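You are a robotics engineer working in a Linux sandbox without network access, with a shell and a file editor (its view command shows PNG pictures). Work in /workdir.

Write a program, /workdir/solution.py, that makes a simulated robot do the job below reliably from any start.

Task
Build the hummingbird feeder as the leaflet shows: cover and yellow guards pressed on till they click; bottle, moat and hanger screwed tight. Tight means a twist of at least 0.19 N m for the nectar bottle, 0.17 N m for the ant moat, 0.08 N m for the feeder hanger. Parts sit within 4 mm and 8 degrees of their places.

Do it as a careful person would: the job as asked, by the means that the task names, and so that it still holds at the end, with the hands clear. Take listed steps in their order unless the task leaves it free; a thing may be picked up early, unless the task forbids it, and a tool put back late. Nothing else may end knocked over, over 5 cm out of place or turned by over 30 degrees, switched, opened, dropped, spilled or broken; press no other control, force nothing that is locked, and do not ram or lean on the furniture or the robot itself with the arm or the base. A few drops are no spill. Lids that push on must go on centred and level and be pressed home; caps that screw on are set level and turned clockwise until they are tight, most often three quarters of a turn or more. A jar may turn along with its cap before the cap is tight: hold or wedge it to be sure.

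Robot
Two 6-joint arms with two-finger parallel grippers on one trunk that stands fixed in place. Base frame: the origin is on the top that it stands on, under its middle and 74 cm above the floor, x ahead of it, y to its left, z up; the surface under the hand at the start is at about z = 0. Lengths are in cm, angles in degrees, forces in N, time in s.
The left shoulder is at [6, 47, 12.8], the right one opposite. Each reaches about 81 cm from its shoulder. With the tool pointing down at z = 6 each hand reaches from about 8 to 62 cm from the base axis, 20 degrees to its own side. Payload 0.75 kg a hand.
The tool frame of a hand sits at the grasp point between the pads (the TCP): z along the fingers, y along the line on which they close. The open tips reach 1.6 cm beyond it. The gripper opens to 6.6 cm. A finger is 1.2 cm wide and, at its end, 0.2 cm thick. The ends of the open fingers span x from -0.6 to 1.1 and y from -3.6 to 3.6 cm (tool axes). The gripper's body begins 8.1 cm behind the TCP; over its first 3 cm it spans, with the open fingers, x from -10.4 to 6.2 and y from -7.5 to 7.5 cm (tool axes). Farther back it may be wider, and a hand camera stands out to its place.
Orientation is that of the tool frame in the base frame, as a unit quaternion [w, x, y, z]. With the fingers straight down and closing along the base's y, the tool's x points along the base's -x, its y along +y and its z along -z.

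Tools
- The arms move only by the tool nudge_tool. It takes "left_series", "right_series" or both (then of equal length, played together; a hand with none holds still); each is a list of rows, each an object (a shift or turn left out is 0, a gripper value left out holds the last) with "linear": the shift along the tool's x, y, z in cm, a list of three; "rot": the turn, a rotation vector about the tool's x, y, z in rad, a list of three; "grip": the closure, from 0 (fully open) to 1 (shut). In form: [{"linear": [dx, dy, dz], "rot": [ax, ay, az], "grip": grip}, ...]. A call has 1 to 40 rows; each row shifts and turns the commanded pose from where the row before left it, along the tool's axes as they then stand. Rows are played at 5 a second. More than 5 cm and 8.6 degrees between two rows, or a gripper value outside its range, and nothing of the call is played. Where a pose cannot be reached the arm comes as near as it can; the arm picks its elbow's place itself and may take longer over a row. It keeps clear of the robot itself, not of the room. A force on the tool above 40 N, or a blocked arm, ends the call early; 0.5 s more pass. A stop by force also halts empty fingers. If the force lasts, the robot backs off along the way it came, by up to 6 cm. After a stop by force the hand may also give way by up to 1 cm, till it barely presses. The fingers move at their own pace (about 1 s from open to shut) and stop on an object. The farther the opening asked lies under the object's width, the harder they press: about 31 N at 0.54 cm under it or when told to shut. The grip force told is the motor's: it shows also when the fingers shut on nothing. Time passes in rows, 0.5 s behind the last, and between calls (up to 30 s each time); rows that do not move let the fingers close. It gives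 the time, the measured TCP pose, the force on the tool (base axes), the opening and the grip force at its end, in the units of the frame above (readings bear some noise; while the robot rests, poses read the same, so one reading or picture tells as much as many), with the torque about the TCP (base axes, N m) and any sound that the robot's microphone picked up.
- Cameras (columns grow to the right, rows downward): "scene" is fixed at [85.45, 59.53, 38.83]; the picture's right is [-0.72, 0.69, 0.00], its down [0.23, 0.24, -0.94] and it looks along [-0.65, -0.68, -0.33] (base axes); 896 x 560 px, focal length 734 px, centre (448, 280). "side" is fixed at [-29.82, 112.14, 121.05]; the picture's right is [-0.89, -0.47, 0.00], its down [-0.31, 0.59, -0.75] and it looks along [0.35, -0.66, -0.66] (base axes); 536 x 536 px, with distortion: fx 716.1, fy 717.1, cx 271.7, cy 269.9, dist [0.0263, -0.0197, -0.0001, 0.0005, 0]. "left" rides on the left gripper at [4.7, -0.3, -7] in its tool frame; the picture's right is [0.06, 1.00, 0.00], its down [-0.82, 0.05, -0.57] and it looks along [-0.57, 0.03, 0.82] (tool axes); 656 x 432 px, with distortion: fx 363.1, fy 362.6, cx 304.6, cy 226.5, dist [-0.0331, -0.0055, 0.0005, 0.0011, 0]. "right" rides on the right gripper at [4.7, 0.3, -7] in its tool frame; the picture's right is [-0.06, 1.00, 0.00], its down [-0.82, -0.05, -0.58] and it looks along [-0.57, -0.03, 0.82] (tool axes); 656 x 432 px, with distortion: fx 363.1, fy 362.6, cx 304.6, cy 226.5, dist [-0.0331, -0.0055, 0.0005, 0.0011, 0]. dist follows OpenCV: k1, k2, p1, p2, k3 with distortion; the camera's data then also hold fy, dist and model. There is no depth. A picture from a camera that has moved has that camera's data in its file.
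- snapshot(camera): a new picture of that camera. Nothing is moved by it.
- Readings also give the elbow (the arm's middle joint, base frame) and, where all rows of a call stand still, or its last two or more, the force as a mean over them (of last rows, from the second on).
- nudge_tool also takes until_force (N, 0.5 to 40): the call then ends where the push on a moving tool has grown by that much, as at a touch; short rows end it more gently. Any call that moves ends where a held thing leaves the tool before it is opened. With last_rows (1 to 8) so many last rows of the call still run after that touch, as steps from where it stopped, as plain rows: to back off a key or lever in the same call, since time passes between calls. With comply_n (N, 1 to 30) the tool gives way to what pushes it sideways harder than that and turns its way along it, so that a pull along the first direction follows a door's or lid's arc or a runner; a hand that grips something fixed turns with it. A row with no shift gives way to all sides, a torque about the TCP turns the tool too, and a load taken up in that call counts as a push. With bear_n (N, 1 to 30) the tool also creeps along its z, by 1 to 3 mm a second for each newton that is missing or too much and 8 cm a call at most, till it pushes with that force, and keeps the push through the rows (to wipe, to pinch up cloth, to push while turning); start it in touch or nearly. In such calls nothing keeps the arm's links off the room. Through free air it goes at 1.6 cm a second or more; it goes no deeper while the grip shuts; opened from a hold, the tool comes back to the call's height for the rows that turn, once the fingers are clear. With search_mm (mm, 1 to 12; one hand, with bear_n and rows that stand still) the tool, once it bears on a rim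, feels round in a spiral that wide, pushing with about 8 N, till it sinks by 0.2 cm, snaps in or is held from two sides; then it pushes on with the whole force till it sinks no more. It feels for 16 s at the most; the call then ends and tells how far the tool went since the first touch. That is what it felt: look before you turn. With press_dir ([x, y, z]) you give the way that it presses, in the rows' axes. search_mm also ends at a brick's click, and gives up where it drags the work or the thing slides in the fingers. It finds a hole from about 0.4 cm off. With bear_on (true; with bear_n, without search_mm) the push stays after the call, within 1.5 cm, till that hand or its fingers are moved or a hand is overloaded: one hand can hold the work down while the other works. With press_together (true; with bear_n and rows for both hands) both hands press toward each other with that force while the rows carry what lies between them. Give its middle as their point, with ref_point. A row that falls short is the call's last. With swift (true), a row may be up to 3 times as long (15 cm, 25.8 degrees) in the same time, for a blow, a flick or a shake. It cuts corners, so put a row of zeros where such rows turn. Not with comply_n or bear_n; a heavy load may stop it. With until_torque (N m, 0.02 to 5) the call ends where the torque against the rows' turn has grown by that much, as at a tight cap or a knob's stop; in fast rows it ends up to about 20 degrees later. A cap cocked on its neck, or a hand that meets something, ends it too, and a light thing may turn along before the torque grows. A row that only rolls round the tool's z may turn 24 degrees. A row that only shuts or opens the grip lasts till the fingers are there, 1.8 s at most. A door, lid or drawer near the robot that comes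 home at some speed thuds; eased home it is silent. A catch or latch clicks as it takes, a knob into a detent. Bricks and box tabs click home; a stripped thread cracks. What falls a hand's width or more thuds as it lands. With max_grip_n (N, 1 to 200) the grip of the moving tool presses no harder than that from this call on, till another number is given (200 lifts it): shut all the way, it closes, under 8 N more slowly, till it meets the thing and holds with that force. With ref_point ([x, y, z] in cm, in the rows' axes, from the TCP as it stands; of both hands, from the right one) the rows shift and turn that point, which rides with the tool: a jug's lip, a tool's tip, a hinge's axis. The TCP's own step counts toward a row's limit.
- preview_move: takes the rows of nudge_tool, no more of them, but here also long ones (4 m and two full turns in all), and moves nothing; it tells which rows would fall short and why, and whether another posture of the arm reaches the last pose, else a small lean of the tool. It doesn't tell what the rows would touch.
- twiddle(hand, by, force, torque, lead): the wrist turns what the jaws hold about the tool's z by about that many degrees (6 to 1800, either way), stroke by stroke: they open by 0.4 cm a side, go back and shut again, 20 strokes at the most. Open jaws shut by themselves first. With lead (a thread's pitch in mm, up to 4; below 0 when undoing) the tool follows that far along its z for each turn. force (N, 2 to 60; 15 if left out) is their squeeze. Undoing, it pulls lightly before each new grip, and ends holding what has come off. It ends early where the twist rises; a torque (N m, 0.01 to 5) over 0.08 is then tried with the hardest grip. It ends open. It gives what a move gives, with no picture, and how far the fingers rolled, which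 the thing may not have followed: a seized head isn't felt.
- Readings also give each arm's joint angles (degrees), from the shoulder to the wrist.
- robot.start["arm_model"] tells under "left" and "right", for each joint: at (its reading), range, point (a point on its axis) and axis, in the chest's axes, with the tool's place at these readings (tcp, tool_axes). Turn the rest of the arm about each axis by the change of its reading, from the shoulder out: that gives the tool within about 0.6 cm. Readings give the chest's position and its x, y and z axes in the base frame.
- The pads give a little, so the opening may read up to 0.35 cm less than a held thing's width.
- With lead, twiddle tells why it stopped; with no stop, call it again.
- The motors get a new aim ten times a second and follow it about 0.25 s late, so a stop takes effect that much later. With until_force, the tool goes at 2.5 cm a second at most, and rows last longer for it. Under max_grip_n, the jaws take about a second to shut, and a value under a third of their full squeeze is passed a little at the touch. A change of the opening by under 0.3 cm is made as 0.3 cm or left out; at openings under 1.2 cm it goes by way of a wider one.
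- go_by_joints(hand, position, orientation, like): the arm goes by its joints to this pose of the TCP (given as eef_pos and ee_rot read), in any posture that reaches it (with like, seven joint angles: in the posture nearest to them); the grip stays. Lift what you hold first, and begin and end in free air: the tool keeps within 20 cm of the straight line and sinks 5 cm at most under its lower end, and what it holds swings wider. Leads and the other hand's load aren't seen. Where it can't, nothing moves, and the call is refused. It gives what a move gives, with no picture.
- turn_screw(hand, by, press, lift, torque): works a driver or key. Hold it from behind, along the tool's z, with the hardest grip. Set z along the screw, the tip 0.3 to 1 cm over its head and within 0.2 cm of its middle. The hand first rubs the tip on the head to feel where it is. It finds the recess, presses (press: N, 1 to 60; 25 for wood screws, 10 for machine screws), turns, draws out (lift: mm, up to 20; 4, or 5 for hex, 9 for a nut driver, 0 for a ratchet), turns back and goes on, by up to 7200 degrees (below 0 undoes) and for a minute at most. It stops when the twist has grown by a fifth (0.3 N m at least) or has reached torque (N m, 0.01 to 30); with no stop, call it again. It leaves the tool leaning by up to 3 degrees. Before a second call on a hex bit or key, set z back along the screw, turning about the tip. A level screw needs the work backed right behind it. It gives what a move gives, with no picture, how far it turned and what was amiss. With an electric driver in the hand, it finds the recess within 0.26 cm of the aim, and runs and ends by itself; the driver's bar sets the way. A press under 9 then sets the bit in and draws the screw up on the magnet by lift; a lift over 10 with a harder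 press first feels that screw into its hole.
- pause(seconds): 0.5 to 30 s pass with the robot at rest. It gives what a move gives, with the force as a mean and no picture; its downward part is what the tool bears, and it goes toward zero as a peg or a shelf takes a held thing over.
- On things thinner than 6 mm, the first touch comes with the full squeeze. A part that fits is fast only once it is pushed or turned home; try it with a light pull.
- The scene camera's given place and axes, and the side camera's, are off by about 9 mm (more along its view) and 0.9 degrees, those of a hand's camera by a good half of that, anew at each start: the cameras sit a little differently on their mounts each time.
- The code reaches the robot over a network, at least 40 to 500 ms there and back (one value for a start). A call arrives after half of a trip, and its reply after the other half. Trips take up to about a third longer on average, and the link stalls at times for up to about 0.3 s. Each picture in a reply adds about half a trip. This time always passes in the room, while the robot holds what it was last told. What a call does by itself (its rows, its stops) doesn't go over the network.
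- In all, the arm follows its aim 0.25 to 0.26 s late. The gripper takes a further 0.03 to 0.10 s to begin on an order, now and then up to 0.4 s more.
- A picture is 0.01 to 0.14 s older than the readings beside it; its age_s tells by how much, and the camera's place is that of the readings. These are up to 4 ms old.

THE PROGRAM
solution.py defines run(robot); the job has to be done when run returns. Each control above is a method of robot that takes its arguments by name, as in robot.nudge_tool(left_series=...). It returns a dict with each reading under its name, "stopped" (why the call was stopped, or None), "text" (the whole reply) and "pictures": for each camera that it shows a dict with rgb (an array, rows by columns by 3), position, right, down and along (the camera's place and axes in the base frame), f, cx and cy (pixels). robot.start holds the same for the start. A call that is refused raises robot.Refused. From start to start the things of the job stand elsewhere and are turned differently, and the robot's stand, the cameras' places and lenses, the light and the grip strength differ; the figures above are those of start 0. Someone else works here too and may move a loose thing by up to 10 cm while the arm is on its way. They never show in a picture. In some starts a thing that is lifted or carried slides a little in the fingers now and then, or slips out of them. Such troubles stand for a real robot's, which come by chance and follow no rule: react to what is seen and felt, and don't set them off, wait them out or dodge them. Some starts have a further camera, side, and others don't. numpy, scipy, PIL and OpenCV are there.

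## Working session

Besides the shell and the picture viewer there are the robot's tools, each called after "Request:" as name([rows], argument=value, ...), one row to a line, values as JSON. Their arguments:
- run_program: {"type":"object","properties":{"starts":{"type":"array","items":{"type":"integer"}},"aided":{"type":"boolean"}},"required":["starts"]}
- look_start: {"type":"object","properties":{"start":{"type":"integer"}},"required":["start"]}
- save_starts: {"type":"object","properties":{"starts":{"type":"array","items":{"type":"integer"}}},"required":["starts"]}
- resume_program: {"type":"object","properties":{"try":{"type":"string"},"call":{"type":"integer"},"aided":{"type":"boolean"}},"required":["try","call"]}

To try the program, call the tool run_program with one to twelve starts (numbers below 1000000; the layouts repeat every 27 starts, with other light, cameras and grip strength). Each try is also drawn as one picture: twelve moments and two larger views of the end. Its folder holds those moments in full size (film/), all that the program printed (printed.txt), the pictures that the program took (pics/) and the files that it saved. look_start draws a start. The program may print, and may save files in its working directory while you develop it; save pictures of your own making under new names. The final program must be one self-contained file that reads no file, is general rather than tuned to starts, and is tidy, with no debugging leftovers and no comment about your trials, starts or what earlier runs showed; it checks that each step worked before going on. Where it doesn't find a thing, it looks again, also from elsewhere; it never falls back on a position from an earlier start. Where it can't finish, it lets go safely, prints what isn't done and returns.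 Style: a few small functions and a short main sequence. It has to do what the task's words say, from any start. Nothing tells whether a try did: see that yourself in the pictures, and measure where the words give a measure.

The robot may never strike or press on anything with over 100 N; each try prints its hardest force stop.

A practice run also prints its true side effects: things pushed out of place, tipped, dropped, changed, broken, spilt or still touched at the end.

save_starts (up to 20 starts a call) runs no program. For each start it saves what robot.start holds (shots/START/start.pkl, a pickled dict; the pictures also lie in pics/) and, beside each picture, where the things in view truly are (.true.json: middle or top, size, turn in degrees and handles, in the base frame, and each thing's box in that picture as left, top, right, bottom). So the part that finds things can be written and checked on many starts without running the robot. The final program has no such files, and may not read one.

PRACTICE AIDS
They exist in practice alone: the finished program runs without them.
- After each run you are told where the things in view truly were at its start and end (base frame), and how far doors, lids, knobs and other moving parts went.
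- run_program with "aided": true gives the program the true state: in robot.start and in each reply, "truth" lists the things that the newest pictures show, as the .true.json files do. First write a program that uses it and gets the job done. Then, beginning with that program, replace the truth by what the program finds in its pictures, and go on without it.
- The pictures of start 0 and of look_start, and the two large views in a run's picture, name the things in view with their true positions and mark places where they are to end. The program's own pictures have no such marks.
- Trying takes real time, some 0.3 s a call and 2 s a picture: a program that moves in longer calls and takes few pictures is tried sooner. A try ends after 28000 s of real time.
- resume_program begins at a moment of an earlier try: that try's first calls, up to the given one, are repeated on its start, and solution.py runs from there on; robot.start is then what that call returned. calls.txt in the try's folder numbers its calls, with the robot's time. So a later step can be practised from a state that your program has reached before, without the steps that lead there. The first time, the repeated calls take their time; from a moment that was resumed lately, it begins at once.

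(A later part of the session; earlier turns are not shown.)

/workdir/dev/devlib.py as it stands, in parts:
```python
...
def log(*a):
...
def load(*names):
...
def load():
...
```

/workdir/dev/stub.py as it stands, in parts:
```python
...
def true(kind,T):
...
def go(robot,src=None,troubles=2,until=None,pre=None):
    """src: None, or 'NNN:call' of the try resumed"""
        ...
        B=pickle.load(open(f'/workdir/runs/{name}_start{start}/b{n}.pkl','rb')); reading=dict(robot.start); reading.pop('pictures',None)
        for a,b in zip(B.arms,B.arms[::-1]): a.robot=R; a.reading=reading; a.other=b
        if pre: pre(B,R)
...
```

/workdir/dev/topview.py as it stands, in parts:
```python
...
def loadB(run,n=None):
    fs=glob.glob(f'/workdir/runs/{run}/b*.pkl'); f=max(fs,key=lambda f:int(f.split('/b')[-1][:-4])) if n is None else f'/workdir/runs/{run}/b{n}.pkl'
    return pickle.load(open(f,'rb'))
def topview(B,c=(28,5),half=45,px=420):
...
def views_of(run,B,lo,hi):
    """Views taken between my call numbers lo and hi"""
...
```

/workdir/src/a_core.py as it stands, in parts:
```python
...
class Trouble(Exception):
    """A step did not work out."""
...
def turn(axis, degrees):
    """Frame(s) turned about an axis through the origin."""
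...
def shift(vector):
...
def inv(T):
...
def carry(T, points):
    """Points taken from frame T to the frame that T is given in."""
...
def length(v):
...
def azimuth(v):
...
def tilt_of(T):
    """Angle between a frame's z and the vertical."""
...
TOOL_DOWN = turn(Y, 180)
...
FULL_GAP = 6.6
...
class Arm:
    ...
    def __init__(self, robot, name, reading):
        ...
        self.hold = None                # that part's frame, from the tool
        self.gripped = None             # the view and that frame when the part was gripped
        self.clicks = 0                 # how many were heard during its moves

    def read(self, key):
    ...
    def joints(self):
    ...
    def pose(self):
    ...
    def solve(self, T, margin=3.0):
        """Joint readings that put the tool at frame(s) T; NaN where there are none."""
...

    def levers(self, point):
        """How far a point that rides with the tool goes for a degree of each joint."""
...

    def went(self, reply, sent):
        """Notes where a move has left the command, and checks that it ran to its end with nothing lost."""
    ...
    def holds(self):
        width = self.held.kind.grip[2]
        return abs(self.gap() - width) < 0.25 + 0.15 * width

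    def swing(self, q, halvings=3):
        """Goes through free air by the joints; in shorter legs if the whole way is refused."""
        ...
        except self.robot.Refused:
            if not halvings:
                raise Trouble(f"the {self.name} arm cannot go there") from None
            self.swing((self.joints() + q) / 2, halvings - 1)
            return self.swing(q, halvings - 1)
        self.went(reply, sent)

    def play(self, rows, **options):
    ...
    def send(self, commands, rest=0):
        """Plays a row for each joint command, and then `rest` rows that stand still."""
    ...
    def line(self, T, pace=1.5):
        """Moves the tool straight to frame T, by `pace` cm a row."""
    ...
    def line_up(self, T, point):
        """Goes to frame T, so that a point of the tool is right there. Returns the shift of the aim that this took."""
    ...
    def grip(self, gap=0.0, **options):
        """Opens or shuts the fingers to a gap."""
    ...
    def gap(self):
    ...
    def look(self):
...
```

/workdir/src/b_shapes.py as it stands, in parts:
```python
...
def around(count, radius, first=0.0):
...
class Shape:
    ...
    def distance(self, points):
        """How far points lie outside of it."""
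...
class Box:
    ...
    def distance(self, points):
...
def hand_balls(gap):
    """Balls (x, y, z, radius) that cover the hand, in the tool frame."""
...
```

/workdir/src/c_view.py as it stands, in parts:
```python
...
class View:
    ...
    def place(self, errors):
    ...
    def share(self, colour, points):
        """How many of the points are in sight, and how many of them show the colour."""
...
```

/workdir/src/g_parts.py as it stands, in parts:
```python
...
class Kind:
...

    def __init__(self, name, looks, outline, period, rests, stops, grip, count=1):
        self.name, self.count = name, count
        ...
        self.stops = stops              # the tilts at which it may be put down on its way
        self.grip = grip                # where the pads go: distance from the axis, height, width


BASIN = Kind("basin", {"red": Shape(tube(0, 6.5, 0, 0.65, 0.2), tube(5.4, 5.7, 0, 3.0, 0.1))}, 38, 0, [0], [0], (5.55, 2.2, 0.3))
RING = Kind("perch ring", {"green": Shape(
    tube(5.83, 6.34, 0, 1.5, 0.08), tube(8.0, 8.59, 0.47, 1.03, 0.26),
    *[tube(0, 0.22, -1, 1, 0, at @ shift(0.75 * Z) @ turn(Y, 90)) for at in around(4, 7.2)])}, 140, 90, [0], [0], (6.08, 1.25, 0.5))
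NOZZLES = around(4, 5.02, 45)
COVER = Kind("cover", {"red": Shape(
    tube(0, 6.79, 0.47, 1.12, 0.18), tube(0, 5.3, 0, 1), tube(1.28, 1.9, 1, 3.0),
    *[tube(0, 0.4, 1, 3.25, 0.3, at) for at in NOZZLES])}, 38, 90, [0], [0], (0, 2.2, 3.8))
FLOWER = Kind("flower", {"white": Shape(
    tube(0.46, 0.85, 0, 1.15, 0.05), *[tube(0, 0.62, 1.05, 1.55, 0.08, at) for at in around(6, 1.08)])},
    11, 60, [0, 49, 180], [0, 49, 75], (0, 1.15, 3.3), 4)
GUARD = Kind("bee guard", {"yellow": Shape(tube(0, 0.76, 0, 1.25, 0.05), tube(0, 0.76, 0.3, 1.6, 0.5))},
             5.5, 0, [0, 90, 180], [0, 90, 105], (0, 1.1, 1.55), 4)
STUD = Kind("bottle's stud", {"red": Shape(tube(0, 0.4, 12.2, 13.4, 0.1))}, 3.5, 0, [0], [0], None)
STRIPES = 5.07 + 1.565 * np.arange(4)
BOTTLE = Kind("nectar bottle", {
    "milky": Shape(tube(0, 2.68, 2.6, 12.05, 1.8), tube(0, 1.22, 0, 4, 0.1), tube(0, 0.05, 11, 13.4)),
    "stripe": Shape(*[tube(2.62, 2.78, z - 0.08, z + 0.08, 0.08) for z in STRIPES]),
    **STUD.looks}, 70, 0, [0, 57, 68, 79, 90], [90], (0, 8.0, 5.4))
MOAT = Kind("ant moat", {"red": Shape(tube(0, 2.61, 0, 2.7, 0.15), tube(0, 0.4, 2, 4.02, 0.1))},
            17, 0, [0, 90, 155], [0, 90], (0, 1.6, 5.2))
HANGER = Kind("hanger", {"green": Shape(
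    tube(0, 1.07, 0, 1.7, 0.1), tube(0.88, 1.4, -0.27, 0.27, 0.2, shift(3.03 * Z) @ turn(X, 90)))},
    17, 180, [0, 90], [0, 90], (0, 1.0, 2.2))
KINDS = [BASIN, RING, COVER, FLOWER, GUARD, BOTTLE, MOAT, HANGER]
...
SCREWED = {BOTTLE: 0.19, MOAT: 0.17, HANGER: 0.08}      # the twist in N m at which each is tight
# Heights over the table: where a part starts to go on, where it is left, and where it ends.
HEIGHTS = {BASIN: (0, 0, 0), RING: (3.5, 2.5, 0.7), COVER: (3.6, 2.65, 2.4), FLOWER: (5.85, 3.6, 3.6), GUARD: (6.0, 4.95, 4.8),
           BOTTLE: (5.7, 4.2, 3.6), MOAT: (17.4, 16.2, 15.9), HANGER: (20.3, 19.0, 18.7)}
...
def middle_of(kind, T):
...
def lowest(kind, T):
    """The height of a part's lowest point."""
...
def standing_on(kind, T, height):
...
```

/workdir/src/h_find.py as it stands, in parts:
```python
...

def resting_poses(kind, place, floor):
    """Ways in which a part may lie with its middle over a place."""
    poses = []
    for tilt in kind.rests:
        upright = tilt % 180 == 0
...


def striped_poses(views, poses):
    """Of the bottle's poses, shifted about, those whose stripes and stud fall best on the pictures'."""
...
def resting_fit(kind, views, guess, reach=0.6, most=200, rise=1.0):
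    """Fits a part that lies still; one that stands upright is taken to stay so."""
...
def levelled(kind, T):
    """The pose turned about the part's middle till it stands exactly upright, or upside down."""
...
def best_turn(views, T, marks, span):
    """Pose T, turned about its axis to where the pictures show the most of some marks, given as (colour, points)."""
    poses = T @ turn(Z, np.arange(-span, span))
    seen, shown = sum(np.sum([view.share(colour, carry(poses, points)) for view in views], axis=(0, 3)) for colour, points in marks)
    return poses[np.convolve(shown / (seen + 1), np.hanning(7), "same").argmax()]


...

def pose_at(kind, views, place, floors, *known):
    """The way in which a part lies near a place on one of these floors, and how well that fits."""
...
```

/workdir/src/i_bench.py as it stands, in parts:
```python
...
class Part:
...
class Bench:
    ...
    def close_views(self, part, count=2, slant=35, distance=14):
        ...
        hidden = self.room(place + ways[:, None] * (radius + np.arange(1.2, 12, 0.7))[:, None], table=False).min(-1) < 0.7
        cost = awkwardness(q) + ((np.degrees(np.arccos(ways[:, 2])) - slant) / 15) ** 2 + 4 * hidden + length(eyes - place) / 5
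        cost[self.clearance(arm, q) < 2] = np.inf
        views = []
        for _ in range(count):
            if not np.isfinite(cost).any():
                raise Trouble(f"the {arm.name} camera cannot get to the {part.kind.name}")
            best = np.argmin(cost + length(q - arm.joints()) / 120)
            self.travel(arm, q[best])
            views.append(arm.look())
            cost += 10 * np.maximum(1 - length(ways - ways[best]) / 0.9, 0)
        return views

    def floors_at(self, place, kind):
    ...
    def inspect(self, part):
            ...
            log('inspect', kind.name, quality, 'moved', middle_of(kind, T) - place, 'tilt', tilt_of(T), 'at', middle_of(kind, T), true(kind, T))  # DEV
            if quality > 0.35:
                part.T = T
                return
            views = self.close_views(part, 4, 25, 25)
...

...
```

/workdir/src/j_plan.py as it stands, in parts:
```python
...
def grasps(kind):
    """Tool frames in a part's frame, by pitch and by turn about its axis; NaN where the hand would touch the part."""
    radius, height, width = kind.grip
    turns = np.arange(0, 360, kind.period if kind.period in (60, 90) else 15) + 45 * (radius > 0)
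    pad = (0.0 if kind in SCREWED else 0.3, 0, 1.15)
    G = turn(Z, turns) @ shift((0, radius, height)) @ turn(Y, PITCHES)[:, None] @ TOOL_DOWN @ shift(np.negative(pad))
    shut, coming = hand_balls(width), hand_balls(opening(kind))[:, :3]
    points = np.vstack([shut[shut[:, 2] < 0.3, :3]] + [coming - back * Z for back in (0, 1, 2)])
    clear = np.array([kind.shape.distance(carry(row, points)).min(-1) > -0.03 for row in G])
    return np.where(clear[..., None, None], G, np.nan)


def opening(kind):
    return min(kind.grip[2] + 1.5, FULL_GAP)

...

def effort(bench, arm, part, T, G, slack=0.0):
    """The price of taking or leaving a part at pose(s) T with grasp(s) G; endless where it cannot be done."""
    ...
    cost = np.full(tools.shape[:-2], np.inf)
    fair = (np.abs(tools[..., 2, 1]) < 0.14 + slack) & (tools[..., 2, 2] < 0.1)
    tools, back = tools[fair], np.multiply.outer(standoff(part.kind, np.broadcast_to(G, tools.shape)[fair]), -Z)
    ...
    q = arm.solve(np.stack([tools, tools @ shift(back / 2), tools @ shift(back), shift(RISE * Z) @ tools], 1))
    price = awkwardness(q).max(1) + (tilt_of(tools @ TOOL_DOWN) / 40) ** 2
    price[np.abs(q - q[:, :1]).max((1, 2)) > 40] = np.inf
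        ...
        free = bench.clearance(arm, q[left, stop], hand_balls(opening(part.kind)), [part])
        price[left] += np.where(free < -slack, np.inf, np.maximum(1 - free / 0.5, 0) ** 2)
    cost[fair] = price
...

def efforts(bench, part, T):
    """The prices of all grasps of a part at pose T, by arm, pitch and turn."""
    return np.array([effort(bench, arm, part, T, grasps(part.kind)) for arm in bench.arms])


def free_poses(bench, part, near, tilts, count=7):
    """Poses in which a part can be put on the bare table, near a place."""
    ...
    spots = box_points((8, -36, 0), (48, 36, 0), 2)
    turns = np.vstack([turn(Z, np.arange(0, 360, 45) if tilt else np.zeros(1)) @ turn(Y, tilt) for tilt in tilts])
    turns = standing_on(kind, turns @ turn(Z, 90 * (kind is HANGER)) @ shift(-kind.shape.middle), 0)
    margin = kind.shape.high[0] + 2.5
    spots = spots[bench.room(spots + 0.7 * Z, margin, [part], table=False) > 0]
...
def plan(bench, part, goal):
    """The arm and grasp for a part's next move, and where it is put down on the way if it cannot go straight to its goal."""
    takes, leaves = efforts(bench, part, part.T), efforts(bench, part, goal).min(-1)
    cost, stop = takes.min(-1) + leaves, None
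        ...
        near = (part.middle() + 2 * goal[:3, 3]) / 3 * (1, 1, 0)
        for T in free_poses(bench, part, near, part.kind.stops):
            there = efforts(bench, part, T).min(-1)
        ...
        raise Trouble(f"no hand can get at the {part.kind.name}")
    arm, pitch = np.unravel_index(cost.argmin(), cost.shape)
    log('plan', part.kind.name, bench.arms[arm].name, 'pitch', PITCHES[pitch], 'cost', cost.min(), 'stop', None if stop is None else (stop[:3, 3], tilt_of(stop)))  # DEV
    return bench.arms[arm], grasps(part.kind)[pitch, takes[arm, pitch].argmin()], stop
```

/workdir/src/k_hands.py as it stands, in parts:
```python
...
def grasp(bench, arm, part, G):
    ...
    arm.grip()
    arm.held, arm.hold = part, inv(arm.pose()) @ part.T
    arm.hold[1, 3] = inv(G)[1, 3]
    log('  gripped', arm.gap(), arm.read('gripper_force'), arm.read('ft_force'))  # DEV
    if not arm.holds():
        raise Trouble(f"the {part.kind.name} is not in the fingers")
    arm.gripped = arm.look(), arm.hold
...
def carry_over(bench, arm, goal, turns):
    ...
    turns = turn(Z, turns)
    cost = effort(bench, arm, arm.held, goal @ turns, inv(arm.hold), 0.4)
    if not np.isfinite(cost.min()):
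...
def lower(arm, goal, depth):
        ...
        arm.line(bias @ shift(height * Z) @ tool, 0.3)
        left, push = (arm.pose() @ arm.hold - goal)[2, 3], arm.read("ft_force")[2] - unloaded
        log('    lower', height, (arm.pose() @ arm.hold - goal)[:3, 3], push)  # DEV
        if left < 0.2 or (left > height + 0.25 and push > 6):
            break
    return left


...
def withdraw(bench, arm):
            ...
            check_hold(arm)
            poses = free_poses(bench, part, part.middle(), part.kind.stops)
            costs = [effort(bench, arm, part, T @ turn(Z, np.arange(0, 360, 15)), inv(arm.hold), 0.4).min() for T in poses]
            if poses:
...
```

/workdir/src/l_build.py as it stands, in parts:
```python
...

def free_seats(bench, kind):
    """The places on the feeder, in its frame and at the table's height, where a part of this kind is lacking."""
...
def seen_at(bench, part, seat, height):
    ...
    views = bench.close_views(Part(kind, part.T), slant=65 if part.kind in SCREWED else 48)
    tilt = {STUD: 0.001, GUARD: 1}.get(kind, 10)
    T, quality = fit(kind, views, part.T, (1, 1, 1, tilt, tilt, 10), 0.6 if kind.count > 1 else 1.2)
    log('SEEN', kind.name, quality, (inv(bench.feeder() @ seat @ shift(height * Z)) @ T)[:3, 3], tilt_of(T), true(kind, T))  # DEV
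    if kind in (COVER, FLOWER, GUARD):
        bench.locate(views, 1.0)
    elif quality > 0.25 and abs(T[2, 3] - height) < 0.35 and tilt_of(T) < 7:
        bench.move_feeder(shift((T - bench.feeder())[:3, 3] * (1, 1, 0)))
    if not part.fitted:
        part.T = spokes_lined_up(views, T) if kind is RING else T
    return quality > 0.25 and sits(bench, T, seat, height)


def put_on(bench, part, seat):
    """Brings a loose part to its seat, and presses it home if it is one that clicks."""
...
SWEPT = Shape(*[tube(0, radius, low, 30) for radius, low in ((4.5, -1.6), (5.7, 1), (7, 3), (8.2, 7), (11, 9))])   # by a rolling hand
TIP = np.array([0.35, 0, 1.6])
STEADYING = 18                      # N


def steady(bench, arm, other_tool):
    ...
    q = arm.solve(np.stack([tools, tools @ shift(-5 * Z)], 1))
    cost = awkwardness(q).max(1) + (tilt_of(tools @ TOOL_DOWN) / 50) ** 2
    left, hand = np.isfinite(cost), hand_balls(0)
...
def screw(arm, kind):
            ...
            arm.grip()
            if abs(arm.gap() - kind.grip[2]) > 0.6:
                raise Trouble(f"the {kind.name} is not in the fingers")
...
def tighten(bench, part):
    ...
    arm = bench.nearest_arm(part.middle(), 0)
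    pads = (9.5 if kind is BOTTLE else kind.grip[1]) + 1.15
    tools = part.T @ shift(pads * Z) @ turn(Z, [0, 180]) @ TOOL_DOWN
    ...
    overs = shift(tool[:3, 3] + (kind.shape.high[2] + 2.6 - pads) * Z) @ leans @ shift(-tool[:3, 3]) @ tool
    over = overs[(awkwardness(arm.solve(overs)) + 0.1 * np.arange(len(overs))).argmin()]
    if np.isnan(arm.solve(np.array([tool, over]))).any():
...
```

View /workdir/view/m.png

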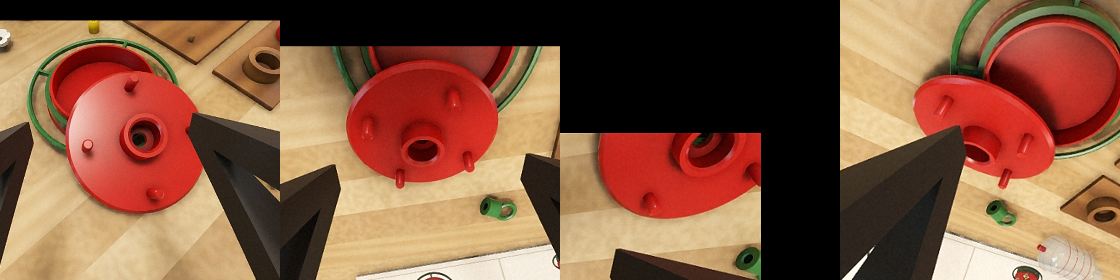

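```bash
cd /workdir; cp -r src src_032; python3 - <<'E'
import re
def sub(p,*pairs):
    s=open(p).read()
    for a,b in pairs:
        assert s.count(a)==1,(p,a,s.count(a)); s=s.replace(a,b)
    open(p,'w').write(s)
sub('src/g_parts.py',
("stops, grip, count=1)","stops, grips, count=1)"),
("        self.grip = grip                # where the pads go: distance from the axis, height, width\n",
 "        self.grips = grips              # where the pads can go, best first: distance from the axis, height, width\n"),
("[0], [0], (5.55, 2.2, 0.3))","[0], [0], [(5.55, 2.2, 0.3)])"),
("around(4, 7.2)])}, 140, 90, [0], [0], (6.08, 1.25, 0.5))","around(4, 7.2)])},\n    100, 90, [0], [0], [(6.08, 1.25, 0.5), (8.3, 0.75, 0.55)])"),
("[0], [0], (0, 2.2, 3.8))","[0], [0], [(0, 2.2, 3.8)])"),
("[0, 49, 75], (0, 1.15, 3.3), 4)","[0, 49, 75], [(0, 1.15, 3.3), (0, 1.35, 3.3), (0, 0.35, 1.7)], 4)"),
("[0, 90, 105], (0, 1.1, 1.55), 4)","[0, 90, 105], [(0, 1.1, 1.55), (0, 0.45, 1.55)], 4)"),
("3.5, 0, [0], [0], None)","3.5, 0, [0], [0], [])"),
("[90], (0, 8.0, 5.4))","[90], [(0, 8.0, 5.4), (0, 6.0, 5.4)])"),
("[0, 90], (0, 1.6, 5.2))","[0, 90], [(0, 1.6, 5.2), (0, 1.0, 5.2)])"),
("[0, 90], (0, 1.0, 2.2))","[0, 90], [(0, 1.0, 2.2), (0, 0.6, 2.2)])"),
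("COVER: (3.6, 2.65, 2.4)","COVER: (3.6, 2.46, 2.4)"))
sub('src/a_core.py',
("        self.gripped = None             # the view and that frame when the part was gripped\n",
 "        self.width = None               # the fingers' gap when they gripped it\n        self.gripped = None             # the view and that frame at the time\n        self.barred = []                # postures that were refused\n"),
('''        width = self.held.kind.grip[2]
        return abs(self.gap() - width) < 0.25 + 0.15 * width
''','''        return abs(self.gap() - self.width) < 0.25 + 0.15 * self.width
'''),
('''            if not halvings:
                raise Trouble(f"the {self.name} arm cannot go there") from None
            self.swing((self.joints() + q) / 2, halvings - 1)
            return self.swing(q, halvings - 1)
        self.went(reply, sent)
''','''            self.barred.append(q)
            if not halvings:
                raise Trouble(f"the {self.name} arm cannot go there") from None
            self.swing((self.joints() + q) / 2, halvings - 1)
            self.swing(q, halvings - 1)
            self.barred.pop()
        else:
            self.went(reply, sent)
'''),
('''    def levers(self''','''    def awkwardness(self, q):
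        """A price for postures near the limits of the arm; endless where there is none."""
        _, _, elbow, roll, wrist, hand = np.moveaxis(q, -1, 0)
        over = [(50 - elbow) / 20, (elbow - 130) / 20, (elbow + wrist - 210) / 10, (30 - np.abs(wrist)) / 8, np.abs(roll) / 110,
                np.abs(hand) / 400, (np.abs(hand) - 130) / 25, *[5 - length(q - barred) / 6 for barred in self.barred]]
        return np.nan_to_num((np.maximum(over, 0) ** 2).sum(0), nan=np.inf)

    def levers(self'''))
s=open('src/i_bench.py').read()
s=re.sub(r'def awkwardness\(q\):.*?\n\n\n','',s,flags=re.S,count=1); open('src/i_bench.py','w').write(s)
sub('src/i_bench.py',
("cost = awkwardness(q) + ((np.degrees(np.arccos(ways[:, 2])) - slant) / 15) ** 2","cost = ((np.degrees(np.arccos(ways[:, 2])) - slant) / 15) ** 2"),
('''        for _ in range(count):
            if not np.isfinite(cost).any():
                raise Trouble(f"the {arm.name} camera cannot get to the {part.kind.name}")
            best = np.argmin(cost + length(q - arm.joints()) / 120)
            self.travel(arm, q[best])
            views.append(arm.look())
            cost += 10 * np.maximum(1 - length(ways - ways[best]) / 0.9, 0)
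        return views
''','''        for _ in range(count + 3 if np.isfinite(cost).any() else 0):
            best = np.argmin(cost + arm.awkwardness(q) + length(q - arm.joints()) / 120)
            cost += 10 * np.maximum(1 - length(ways - ways[best]) / 0.9, 0)
            with suppress(Trouble):
                self.travel(arm, q[best])
                views.append(arm.look())
            if len(views) == count:
                return views
        raise Trouble(f"the {arm.name} camera cannot get to the {part.kind.name}")
'''),
("if quality > 0.35:","if quality > 0.3:"))
sub('src/h_find.py',
('''def resting_poses(kind, place, floor):
    """Ways in which a part may lie with its middle over a place."""
    poses = []
    for tilt in kind.rests:''','''def resting_poses(kind, place, floor, tilts):
    """Ways in which a part may lie at these tilts with its middle over a place."""
    poses = []
    for tilt in tilts:'''),
('''    return poses[np.convolve(shown / (seen + 1), np.hanning(7), "same").argmax()]''',
 '''    return poses[np.convolve(shown / (seen + 1) * (1 - np.abs(turns) / 900), np.hanning(7), "same").argmax()]'''),
('''    poses = T @ turn(Z, np.arange(-span, span))
    seen''','''    turns = np.arange(-span, span)
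    poses = T @ turn(Z, turns)
    seen'''))
s=open('src/h_find.py').read()
s=s[:s.index('def pose_at(')]+'''def best_fit(kind, views, guesses, floors):
    """Of some guesses at how a part lies, the one that ends up fitting best; lying flat on a floor counts for more."""
    fits = [resting_fit(kind, views, T, 1.2 if kind in (BASIN, RING, COVER) else 0.7, 30, 0.1) for T in guesses]
    final = []
    for T, _ in sorted(fits, key=lambda pair: -pair[1])[:4]:
        floor = min(floors, key=lambda height: abs(height - lowest(kind, T)))
        if abs(T[2, 2]) > 0.92:
            final.append(resting_fit(kind, views, standing_on(kind, levelled(kind, T), floor), 0.4, rise=0.02))
        if abs(T[2, 2]) < 0.995:
            T, quality = resting_fit(kind, views, T, 0.4)
            final.append((T, quality * (0.9 if -0.3 < lowest(kind, T) - floor < 0.8 else 0.6) * (0.8 if abs(T[2, 2]) > 0.92 else 1)))
    return max(final, key=lambda pair: pair[1])


def pose_at(kind, views, place, floors, *known):
    """The way in which a part lies near a place, on one of these floors or leaning on something; and how well that fits."""
    views = sorted((v for v in views if v.share(kind.colour, place[None])[0][0]), key=lambda v: length(v.eye - place))[:6]
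    guesses = np.vstack([resting_poses(kind, place, floor, kind.rests) for floor in floors])
    T, quality = best_fit(kind, views, [*(striped_poses(views, guesses) if kind is BOTTLE else guesses), *known], floors)
    if quality < 0.4 and kind is not BOTTLE:
        leaning = np.vstack([resting_poses(kind, place, floor, (12, 28)) for floor in floors[:2]])
        T, quality = max((T, quality), best_fit(kind, views, leaning, floors), key=lambda pair: pair[1])
    if kind is GUARD and bore_seen(views, T) < 0:
        T, quality = resting_fit(kind, views, T @ shift(1.6 * Z) @ turn(X, 180), 0.4, rise=0.02)
    return {COVER: nozzles_lined_up, RING: spokes_lined_up}.get(kind, lambda _, T: T)(views, T), quality
'''
open('src/h_find.py','w').write(s)
sub('src/j_plan.py',
('''    """Tool frames in a part's frame, by pitch and by turn about its axis; NaN where the hand would touch the part."""
    radius, height, width = kind.grip
    turns = np.arange(0, 360, kind.period if kind.period in (60, 90) else 15) + 45 * (radius > 0)
    pad = (0.0 if kind in SCREWED else 0.3, 0, 1.15)
    G = turn(Z, turns) @ shift((0, radius, height)) @ turn(Y, PITCHES)[:, None] @ TOOL_DOWN @ shift(np.negative(pad))
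    shut, coming = hand_balls(width), hand_balls(opening(kind))[:, :3]
    points = np.vstack([shut[shut[:, 2] < 0.3, :3]] + [coming - back * Z for back in (0, 1, 2)])
    clear = np.array([kind.shape.distance(carry(row, points)).min(-1) > -0.03 for row in G])
    return np.where(clear[..., None, None], G, np.nan)
''','''    """Tool frames in a part's frame, by grip, pitch and turn about its axis; NaN where the hand would touch the part."""
    turns = turn(Z, np.arange(0, 360, 30 if kind is FLOWER else 15))
    pad, found = (0.0 if kind in SCREWED else 0.3, 0, 1.15), []
    for radius, height, width in kind.grips:
        G = turns @ shift((0, radius, height)) @ turn(Y, PITCHES)[:, None] @ TOOL_DOWN @ shift(np.negative(pad))
        shut, coming = hand_balls(width), hand_balls(opening(kind))[:, :3]
        points = np.vstack([shut[shut[:, 2] < 0.3, :3]] + [coming - back * Z for back in (0, 1, 2)])
        clear = np.array([kind.shape.distance(carry(row, points)).min(-1) > -0.03 for row in G])
        found.append(np.where(clear[..., None, None], G, np.nan))
    return np.array(found)
'''),
("min(kind.grip[2] + 1.5, FULL_GAP)","min(kind.grips[0][2] + 1.5, FULL_GAP)"),
("slack=0.0):","slack=0.25):"),
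("(np.abs(tools[..., 2, 1]) < 0.14 + slack)","(np.abs(tools[..., 2, 1]) < slack)"),
("price = awkwardness(q).max(1) + (tilt_of(tools @ TOOL_DOWN) / 40) ** 2","price = arm.awkwardness(q).max(1) + (tilt_of(tools @ TOOL_DOWN) / 40) ** 2 + (tools[:, 2, 1] / 0.15) ** 2"),
("np.maximum(1 - free / 0.5, 0) ** 2)","np.maximum(1 - free / 0.5, 0) ** 2 - 10 * np.minimum(free, 0))"),
('''def efforts(bench, part, T):
    """The prices of all grasps of a part at pose T, by arm, pitch and turn."""
    return np.array([effort(bench, arm, part, T, grasps(part.kind)) for arm in bench.arms])
''','''def efforts(bench, part, T, slack=0.25):
    """The prices of all grasps of a part at pose T, by arm, grip, pitch and turn."""
    G = grasps(part.kind)
    return np.array([effort(bench, arm, part, T, G, slack) for arm in bench.arms]) + 0.5 * np.arange(len(G))[:, None, None]
'''),
('''    turns = np.vstack([turn(Z, np.arange(0, 360, 45) if tilt else np.zeros(1)) @ turn(Y, tilt) for tilt in tilts])
    turns = standing_on(kind, turns @ turn(Z, 90 * (kind is HANGER)) @ shift(-kind.shape.middle), 0)
''','''    ways = [(heading, tilt, 0 if tilt in kind.rests else 1) for tilt in kind.stops for heading in range(0, 360 if tilt else 1, 45)]
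    heading, tilt, drop = np.transpose(ways)
    turns = standing_on(kind, turn(Z, heading) @ turn(Y, tilt) @ turn(Z, 90 * (kind is HANGER)) @ shift(-kind.shape.middle), drop)
'''),
("def free_poses(bench, part, near, tilts, count=7):","def free_poses(bench, part, near, count=7):"),
("free_poses(bench, part, near, part.kind.stops)","free_poses(bench, part, near)"),
("efforts(bench, part, part.T), efforts","efforts(bench, part, part.T, 0.5), efforts"),
('''    arm, pitch = np.unravel_index(cost.argmin(), cost.shape)
''','''    arm, grip, pitch = np.unravel_index(cost.argmin(), cost.shape)
'''),
("'pitch', PITCHES[pitch]","'pitch', PITCHES[pitch], 'grip', grip"),
("grasps(part.kind)[pitch, takes[arm, pitch].argmin()]","grasps(part.kind)[grip, pitch, takes[arm, grip, pitch].argmin()]"))
sub('src/k_hands.py',
("    arm.held, arm.hold = part, inv(arm.pose()) @ part.T\n","    arm.held, arm.hold, arm.width = part, inv(arm.pose()) @ part.T, arm.gap()\n"),
("    if not arm.holds():\n        raise Trouble(f\"the {part.kind.name} is not in the fingers\")",
 "    if all(abs(arm.width - width) > 0.2 + 0.15 * width for _, _, width in part.kind.grips):\n        arm.width = np.inf\n        raise Trouble(f\"the {part.kind.name} is not in the fingers\")"),
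("goal @ turns, inv(arm.hold), 0.4)","goal @ turns, inv(arm.hold), 0.6)"),
("part.middle(), part.kind.stops)","part.middle())"),
("inv(arm.hold), 0.4).min()","inv(arm.hold), 0.6).min()"),
('''        left, push = (arm.pose() @ arm.hold - goal)[2, 3], arm.read("ft_force")[2] - unloaded
        log('    lower', height, (arm.pose() @ arm.hold - goal)[:3, 3], push)  # DEV
        if left < 0.2 or (left > height + 0.25 and push > 6):
            break
    return left
''','''        off, push = (arm.pose() @ arm.hold - goal)[:3, 3], arm.read("ft_force")[2] - unloaded
        log('    lower', height, off, push)  # DEV
        if off[2] < 0.2 or (off[2] > height + 0.25 and push > 6):
            break
        bias = shift(-0.5 * off * (1, 1, 0)) @ bias
    return off[2]
'''))
sub('src/l_build.py',
("awkwardness(q).max(1)","arm.awkwardness(q).max(1)"),("(awkwardness(arm.solve(overs))","(arm.awkwardness(arm.solve(overs))"),
("abs(arm.gap() - kind.grip[2])","abs(arm.gap() - kind.grips[0][2])"),("else kind.grip[1])","else kind.grips[0][1])"),
("{STUD: 0.001, GUARD: 1}","{STUD: 0.001, GUARD: 1, FLOWER: 2}"))
E
sed -i 's/        return abs(self.gap() - self.width) < 0.25 + 0.15 \* self.width/        return abs(self.gap() - self.width) < 0.25 + 0.15 * self.gap()/' src/a_core.py; grep -n "\.grip\[" src/*.py
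cat > /tmp/t.py <<'E'
import sys; sys.path.insert(0,'/workdir/dev')
from topview import *
B,V=pickle.load(open('/tmp/t27.pkl','rb')); t=time.time()
B.parts=[p for p in B.parts if p.kind is not COVER]
print(B.add_found(COVER,V,[Part(COVER,None)]),time.time()-t)
for run,n in(('032_start39',123),('032_start34',122)):
    B=loadB(run,n); V=views_of(run,B,n-8,n); p=B.loose(RING)[0]; t=time.time()
    T,q=pose_at(RING,V,p.middle(),B.floors_at(p.middle(),RING),p.T); print(q,middle_of(RING,T),tilt_of(T),time.time()-t)
E
python3 /tmp/t.py
```

```text
stock cover 0.43 [36.66 -6.54  3.27] 20.32
1 1.2541100978851318
0.3628384537134397 [27.78 -6.31  1.47] 9.155702348202485e-06 0.5703909397125244
0.5009138691297332 [27.9  -2.64  2.63] 10.676933713479869 0.5690109729766846
```

```bash
cd /workdir; python3 - <<'E'
def sub(p,*pairs):
    s=open(p).read()
    for a,b in pairs:
        assert s.count(a)==1,(p,a,s.count(a)); s=s.replace(a,b)
    open(p,'w').write(s)
s=open('src/l_build.py').read()
i,j=s.index('def put_on('),s.index('SWEPT = ')
s=s[:i]+'''ASIDE = np.vstack([np.zeros(3), around(6, 0.28)[[3, 2, 4, 1, 5, 0], :3, 3]]) - 0.07 * X   # x points away from the shoulder
TIP = np.array([0.35, 0, 1.6])      # the end of the shut fingers


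def ease_on(bench, arm, seat):
    """Lowers the part in hand onto its seat, trying round about if it lands on the rim. Returns the command before any push."""
    kind, (start, rest, _) = arm.held.kind, HEIGHTS[arm.held.kind]
    way = carry_over(bench, arm, bench.feeder() @ seat @ shift(rest * Z), np.arange(0, 360, 90 if kind is COVER else 15))
    for aside in carry(turn(Z, azimuth((bench.feeder() - arm.shoulder)[:3, 3])), ASIDE):
        view, clicks = check_hold(arm), arm.clicks
        if kind in (RING, FLOWER, GUARD):
            bench.locate([view])
        goal = shift(aside) @ bench.feeder() @ seat @ shift(rest * Z) @ way
        log('  goal', true(bench.base().kind, bench.base().T))  # DEV
        left, eased = lower(arm, goal, start - rest), arm.sent
        if left < 0.4 and kind is not RING and arm.clicks == clicks:
            bear_down(arm, 8 if kind is COVER else 4, arm.hold[:3, 3])
        if arm.clicks > clicks or (arm.pose() @ arm.hold)[2, 3] < rest + (0.12 if kind is COVER else 0.4):
            return eased
        arm.line(shift(RISE * Z) @ goal @ inv(arm.hold))
    raise Trouble(f"the {kind.name} does not go on")


def press_by_tips(arm, place):
    """Presses down on a place with the ends of the shut fingers."""
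    tool = shift(place - carry(arm.pose(), TIP[None])[0]) @ arm.pose()
    arm.grip()
    arm.line(arm.line_up(shift(0.8 * Z) @ tool, TIP) @ tool, 0.3)
    bear_down(arm, CLICK_FORCE, TIP)
    arm.line(tool @ shift(-4.5 * Z))


def put_on(bench, part, seat):
    """Brings a loose part to its seat, and presses it home if it is one that clicks."""
    kind, height = part.kind, resting_height(part.kind)
    arm = fetch(bench, part, bench.feeder() @ seat @ shift(HEIGHTS[kind][1] * Z))
    clicks = arm.clicks
    eased = ease_on(bench, arm, seat)
    if kind in CLICKING and arm.clicks == clicks and not faked('weak'):  # DEV
        bear_down(arm, CLICK_FORCE, arm.hold[:3, 3])  # DEV
    # if kind in CLICKING and arm.clicks == clicks:
    #     bear_down(arm, CLICK_FORCE, arm.hold[:3, 3])
    log('  left at', (arm.pose() @ arm.hold)[2, 3], arm.clicks - clicks)  # DEV
    arm.send([eased])
    let_go(arm)
    part.T = shift((height - part.T[2, 3]) * Z) @ part.T
    if kind is GUARD and arm.clicks == clicks:
        press_by_tips(arm, part.T[:3, 3] + 1.75 * Z)
    if kind in CLICKING and arm.clicks == clicks:
        raise Trouble(f"the {kind.name} did not click")
    if kind in CLICKING:
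        claim(bench, part, seat, height)
    if seen_at(bench, part, seat, height):
        claim(bench, part, seat, height)
    if not part.fitted:
        raise Trouble(f"the {kind.name} does not sit right")


'''+s[j:]
s=s.replace('''TIP = np.array([0.35, 0, 1.6])
STEADYING = 18                      # N
''','')
s=s.replace('''    if kind in CLICKING and arm.clicks == clicks and not faked('weak'):  # DEV
        bear_down(arm, CLICK_FORCE, arm.hold[:3, 3])  # DEV
    # if kind in CLICKING and arm.clicks == clicks:
    #     bear_down(arm, CLICK_FORCE, arm.hold[:3, 3])
''','''    if kind in CLICKING and arm.clicks == clicks:
        bear_down(arm, CLICK_FORCE, arm.hold[:3, 3])
''')
s=s.replace('''def free_seats(''','''CLICK_FORCE, STEADYING = 30, 18     # N


def free_seats(''',1)
open('src/l_build.py','w').write(s)
sub('src/l_build.py',
('''    T, quality = fit(kind, views, part.T, (1, 1, 1, tilt, tilt, 10), 0.6 if kind.count > 1 else 1.2)
''','''    T, quality = fit(kind, views, part.T, (1, 1, 1, tilt, tilt, 10), 0.6 if kind.count > 1 else 1.2)
    if kind is RING:
        T, quality = pose_at(RING, views, part.middle(), [height], T)
'''),
("        part.T = spokes_lined_up(views, T) if kind is RING else T\n","        part.T = T\n"),
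("elif quality > 0.25 and","elif quality > 0.22 and"),("return quality > 0.25 and","return quality > 0.22 and"))
sub('src/j_plan.py',
('''    return np.array([effort(bench, arm, part, T, G, slack) for arm in bench.arms]) + 0.5 * np.arange(len(G))[:, None, None]
''','''    second_best = np.arange(len(G))[:, None, None] + (part.kind is FLOWER) * (np.arange(G.shape[2]) % 2)
    return np.array([effort(bench, arm, part, T, G, slack) for arm in bench.arms]) + 0.5 * second_best
'''))
sub('dev/stub.py',("a.other=b","a.other=b; a.barred=getattr(a,'barred',[])"))
sub('dev/topview.py',("    return pickle.load(open(f,'rb'))","    B=pickle.load(open(f,'rb'))\n    for a in B.arms: a.barred=[]\n    return B"))
E
cat > dev/plantest2.py <<'E'
import sys; sys.path.insert(0,'/workdir/dev')
from topview import *
L=[]; S.log=lambda *a: L.append(a)
def run_plan(B,part,goal):
    out=[]; t=time.time()
    for i in range(4):
        try: arm,G,stop=plan(B,part,goal)
        except Trouble as e: out.append('FAIL'); break
        a=L[-1]; out.append('%s p%d g%d c%.1f'%(arm.name[0],a[4],a[6],a[8]))
        if stop is None: break
        part.T=stop
        t_=round(float(tilt_of(stop)))
        if t_ not in part.kind.rests:
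            r={75:49,105:90}[t_]; part.T=standing_on(part.kind,shift(part.middle())@turn(Z,azimuth(stop[:3,2]))@turn(Y,r)@shift(-part.kind.shape.middle),0)
        out[-1]+='>t%d'%t_
    else: out.append('LOOP')
    return ' | '.join(out)+' (%.0fs)'%(time.time()-t)
if __name__=='__main__':
  for s,k in((32,FLOWER),(33,GUARD),(37,FLOWER),(36,FLOWER)):
    B=loadB(f'032_start{s}'); part=B.loose(k)[0]; seat=S.free_seats(B,k)[0]
    print(s,run_plan(B,part,B.feeder()@seat@shift(HEIGHTS[k][1]*Z)))
  B=loadB('032_start37'); rng=np.random.default_rng(0)
  for k,tilt in((FLOWER,180),(FLOWER,49),(GUARD,180),(GUARD,90),(MOAT,90),(MOAT,155),(HANGER,90)):
    for pos in((20,-18),(40,-12),(18,32)):
        part=[p for p in B.loose(k)][0]; T0=part.T
        part.T=standing_on(k,shift([*pos,0])@turn(Z,rng.uniform(0,360))@turn(Y,tilt)@turn(Z,90 if k is HANGER else rng.uniform(0,60))@shift(-k.shape.middle),0)
        seat=S.free_seats(B,k)[0]
        print(k.name,tilt,pos,run_plan(B,part,B.feeder()@seat@shift(HEIGHTS[k][1]*Z)),flush=True); part.T=T0
E
timeout 550 python3 dev/plantest2.py
```

```text
32 l p-30 g0 c2.2 (0s)
33 l p-150 g1 c3.5>t105 | r p60 g0 c4.4 (8s)
37 r p-15 g0 c1.0 (0s)
36 l p15 g0 c2.2 (0s)
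flower 180 (20, -18) r p-135 g2 c6.6>t75 | l p30 g0 c1.0 (5s)
flower 180 (40, -12) r p-135 g2 c6.6>t75 | r p30 g0 c1.0 (4s)
flower 180 (18, 32) l p-135 g2 c8.4>t75 | l p-30 g0 c0.9 (6s)
flower 49 (20, -18) r p30 g0 c3.3 (0s)
flower 49 (40, -12) r p30 g0 c1.0 (0s)
flower 49 (18, 32) l p-15 g0 c1.2 (0s)
bee guard 180 (20, -18) l p135 g1 c3.1>t105 | l p60 g0 c4.5 (8s)
bee guard 180 (40, -12) r p135 g1 c3.3>t105 | l p45 g0 c4.5 (7s)
bee guard 180 (18, 32) l p-150 g1 c3.3>t105 | l p60 g0 c4.5 (8s)
bee guard 90 (20, -18) r p-60 g0 c6.0 (1s)
bee guard 90 (40, -12) r p-60 g0 c8.7 (6s)
bee guard 90 (18, 32) l p45 g0 c8.7 (7s)
ant moat 90 (20, -18) r p60 g0 c4.6 (0s)
ant moat 90 (40, -12) r p-60 g0 c3.9 (0s)
ant moat 90 (18, 32) l p-45 g0 c3.3 (0s)
ant moat 155 (20, -18) r p135 g0 c2.1>t90 | r p-45 g0 c2.8 (4s)
ant moat 155 (40, -12) r p-135 g0 c2.2>t90 | r p-45 g0 c2.8 (4s)
ant moat 155 (18, 32) l p-120 g0 c3.0>t90 | l p-45 g0 c2.7 (5s)
hanger 90 (20, -18) r p-45 g0 c3.2 (0s)
hanger 90 (40, -12) r p-45 g0 c3.1 (0s)
hanger 90 (18, 32) l p-60 g0 c3.2 (0s)
```

```bash
cd /workdir; python3 - <<'E'
s=open('src/l_build.py').read()
i,j=s.index('    clicks = arm.clicks\n    eased'),s.index('    if seen_at(bench, part, seat, height):')
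s=s[:i]+'''    clicks = arm.clicks
    try:
        eased = ease_on(bench, arm, seat)
        if kind in CLICKING and arm.clicks == clicks:
            bear_down(arm, CLICK_FORCE, arm.hold[:3, 3])
        log('  left at', (arm.pose() @ arm.hold)[2, 3], arm.clicks - clicks)  # DEV
        arm.send([eased])
        let_go(arm)
        part.T = shift((height - part.T[2, 3]) * Z) @ part.T
        if kind is GUARD and arm.clicks == clicks:
            press_by_tips(arm, part.T[:3, 3] + 1.75 * Z)
    finally:
        if kind in CLICKING and arm.clicks > clicks:
            claim(bench, part, seat, height)
    if kind in CLICKING and not part.fitted:
        raise Trouble(f"the {kind.name} did not click")
'''+s[j:]
open('src/l_build.py','w').write(s)
E
cat > solution.py <<'E'
import sys; sys.path.insert(0,'/workdir/dev')
from stub import *
def run(robot):
    if start_number() in (33,37): weak_guards()
    go(robot,troubles=5)
E
cat >> dev/stub.py <<'E'
def start_number(): return int(os.getcwd().split('start')[-1].split('_')[0])
def weak_guards():
    """test of the fingertip press: the held guard is not pressed"""
    real=S.bear_down
    S.bear_down=lambda arm,n,p: 0 if arm.held and arm.held.kind is GUARD and n>10 else real(arm,n,p)
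E
python3 -c "
import sys; sys.path.insert(0,'dev'); import stub"; python3 -m pyflakes --version
```

```text
python3.13: No module named pyflakes
```

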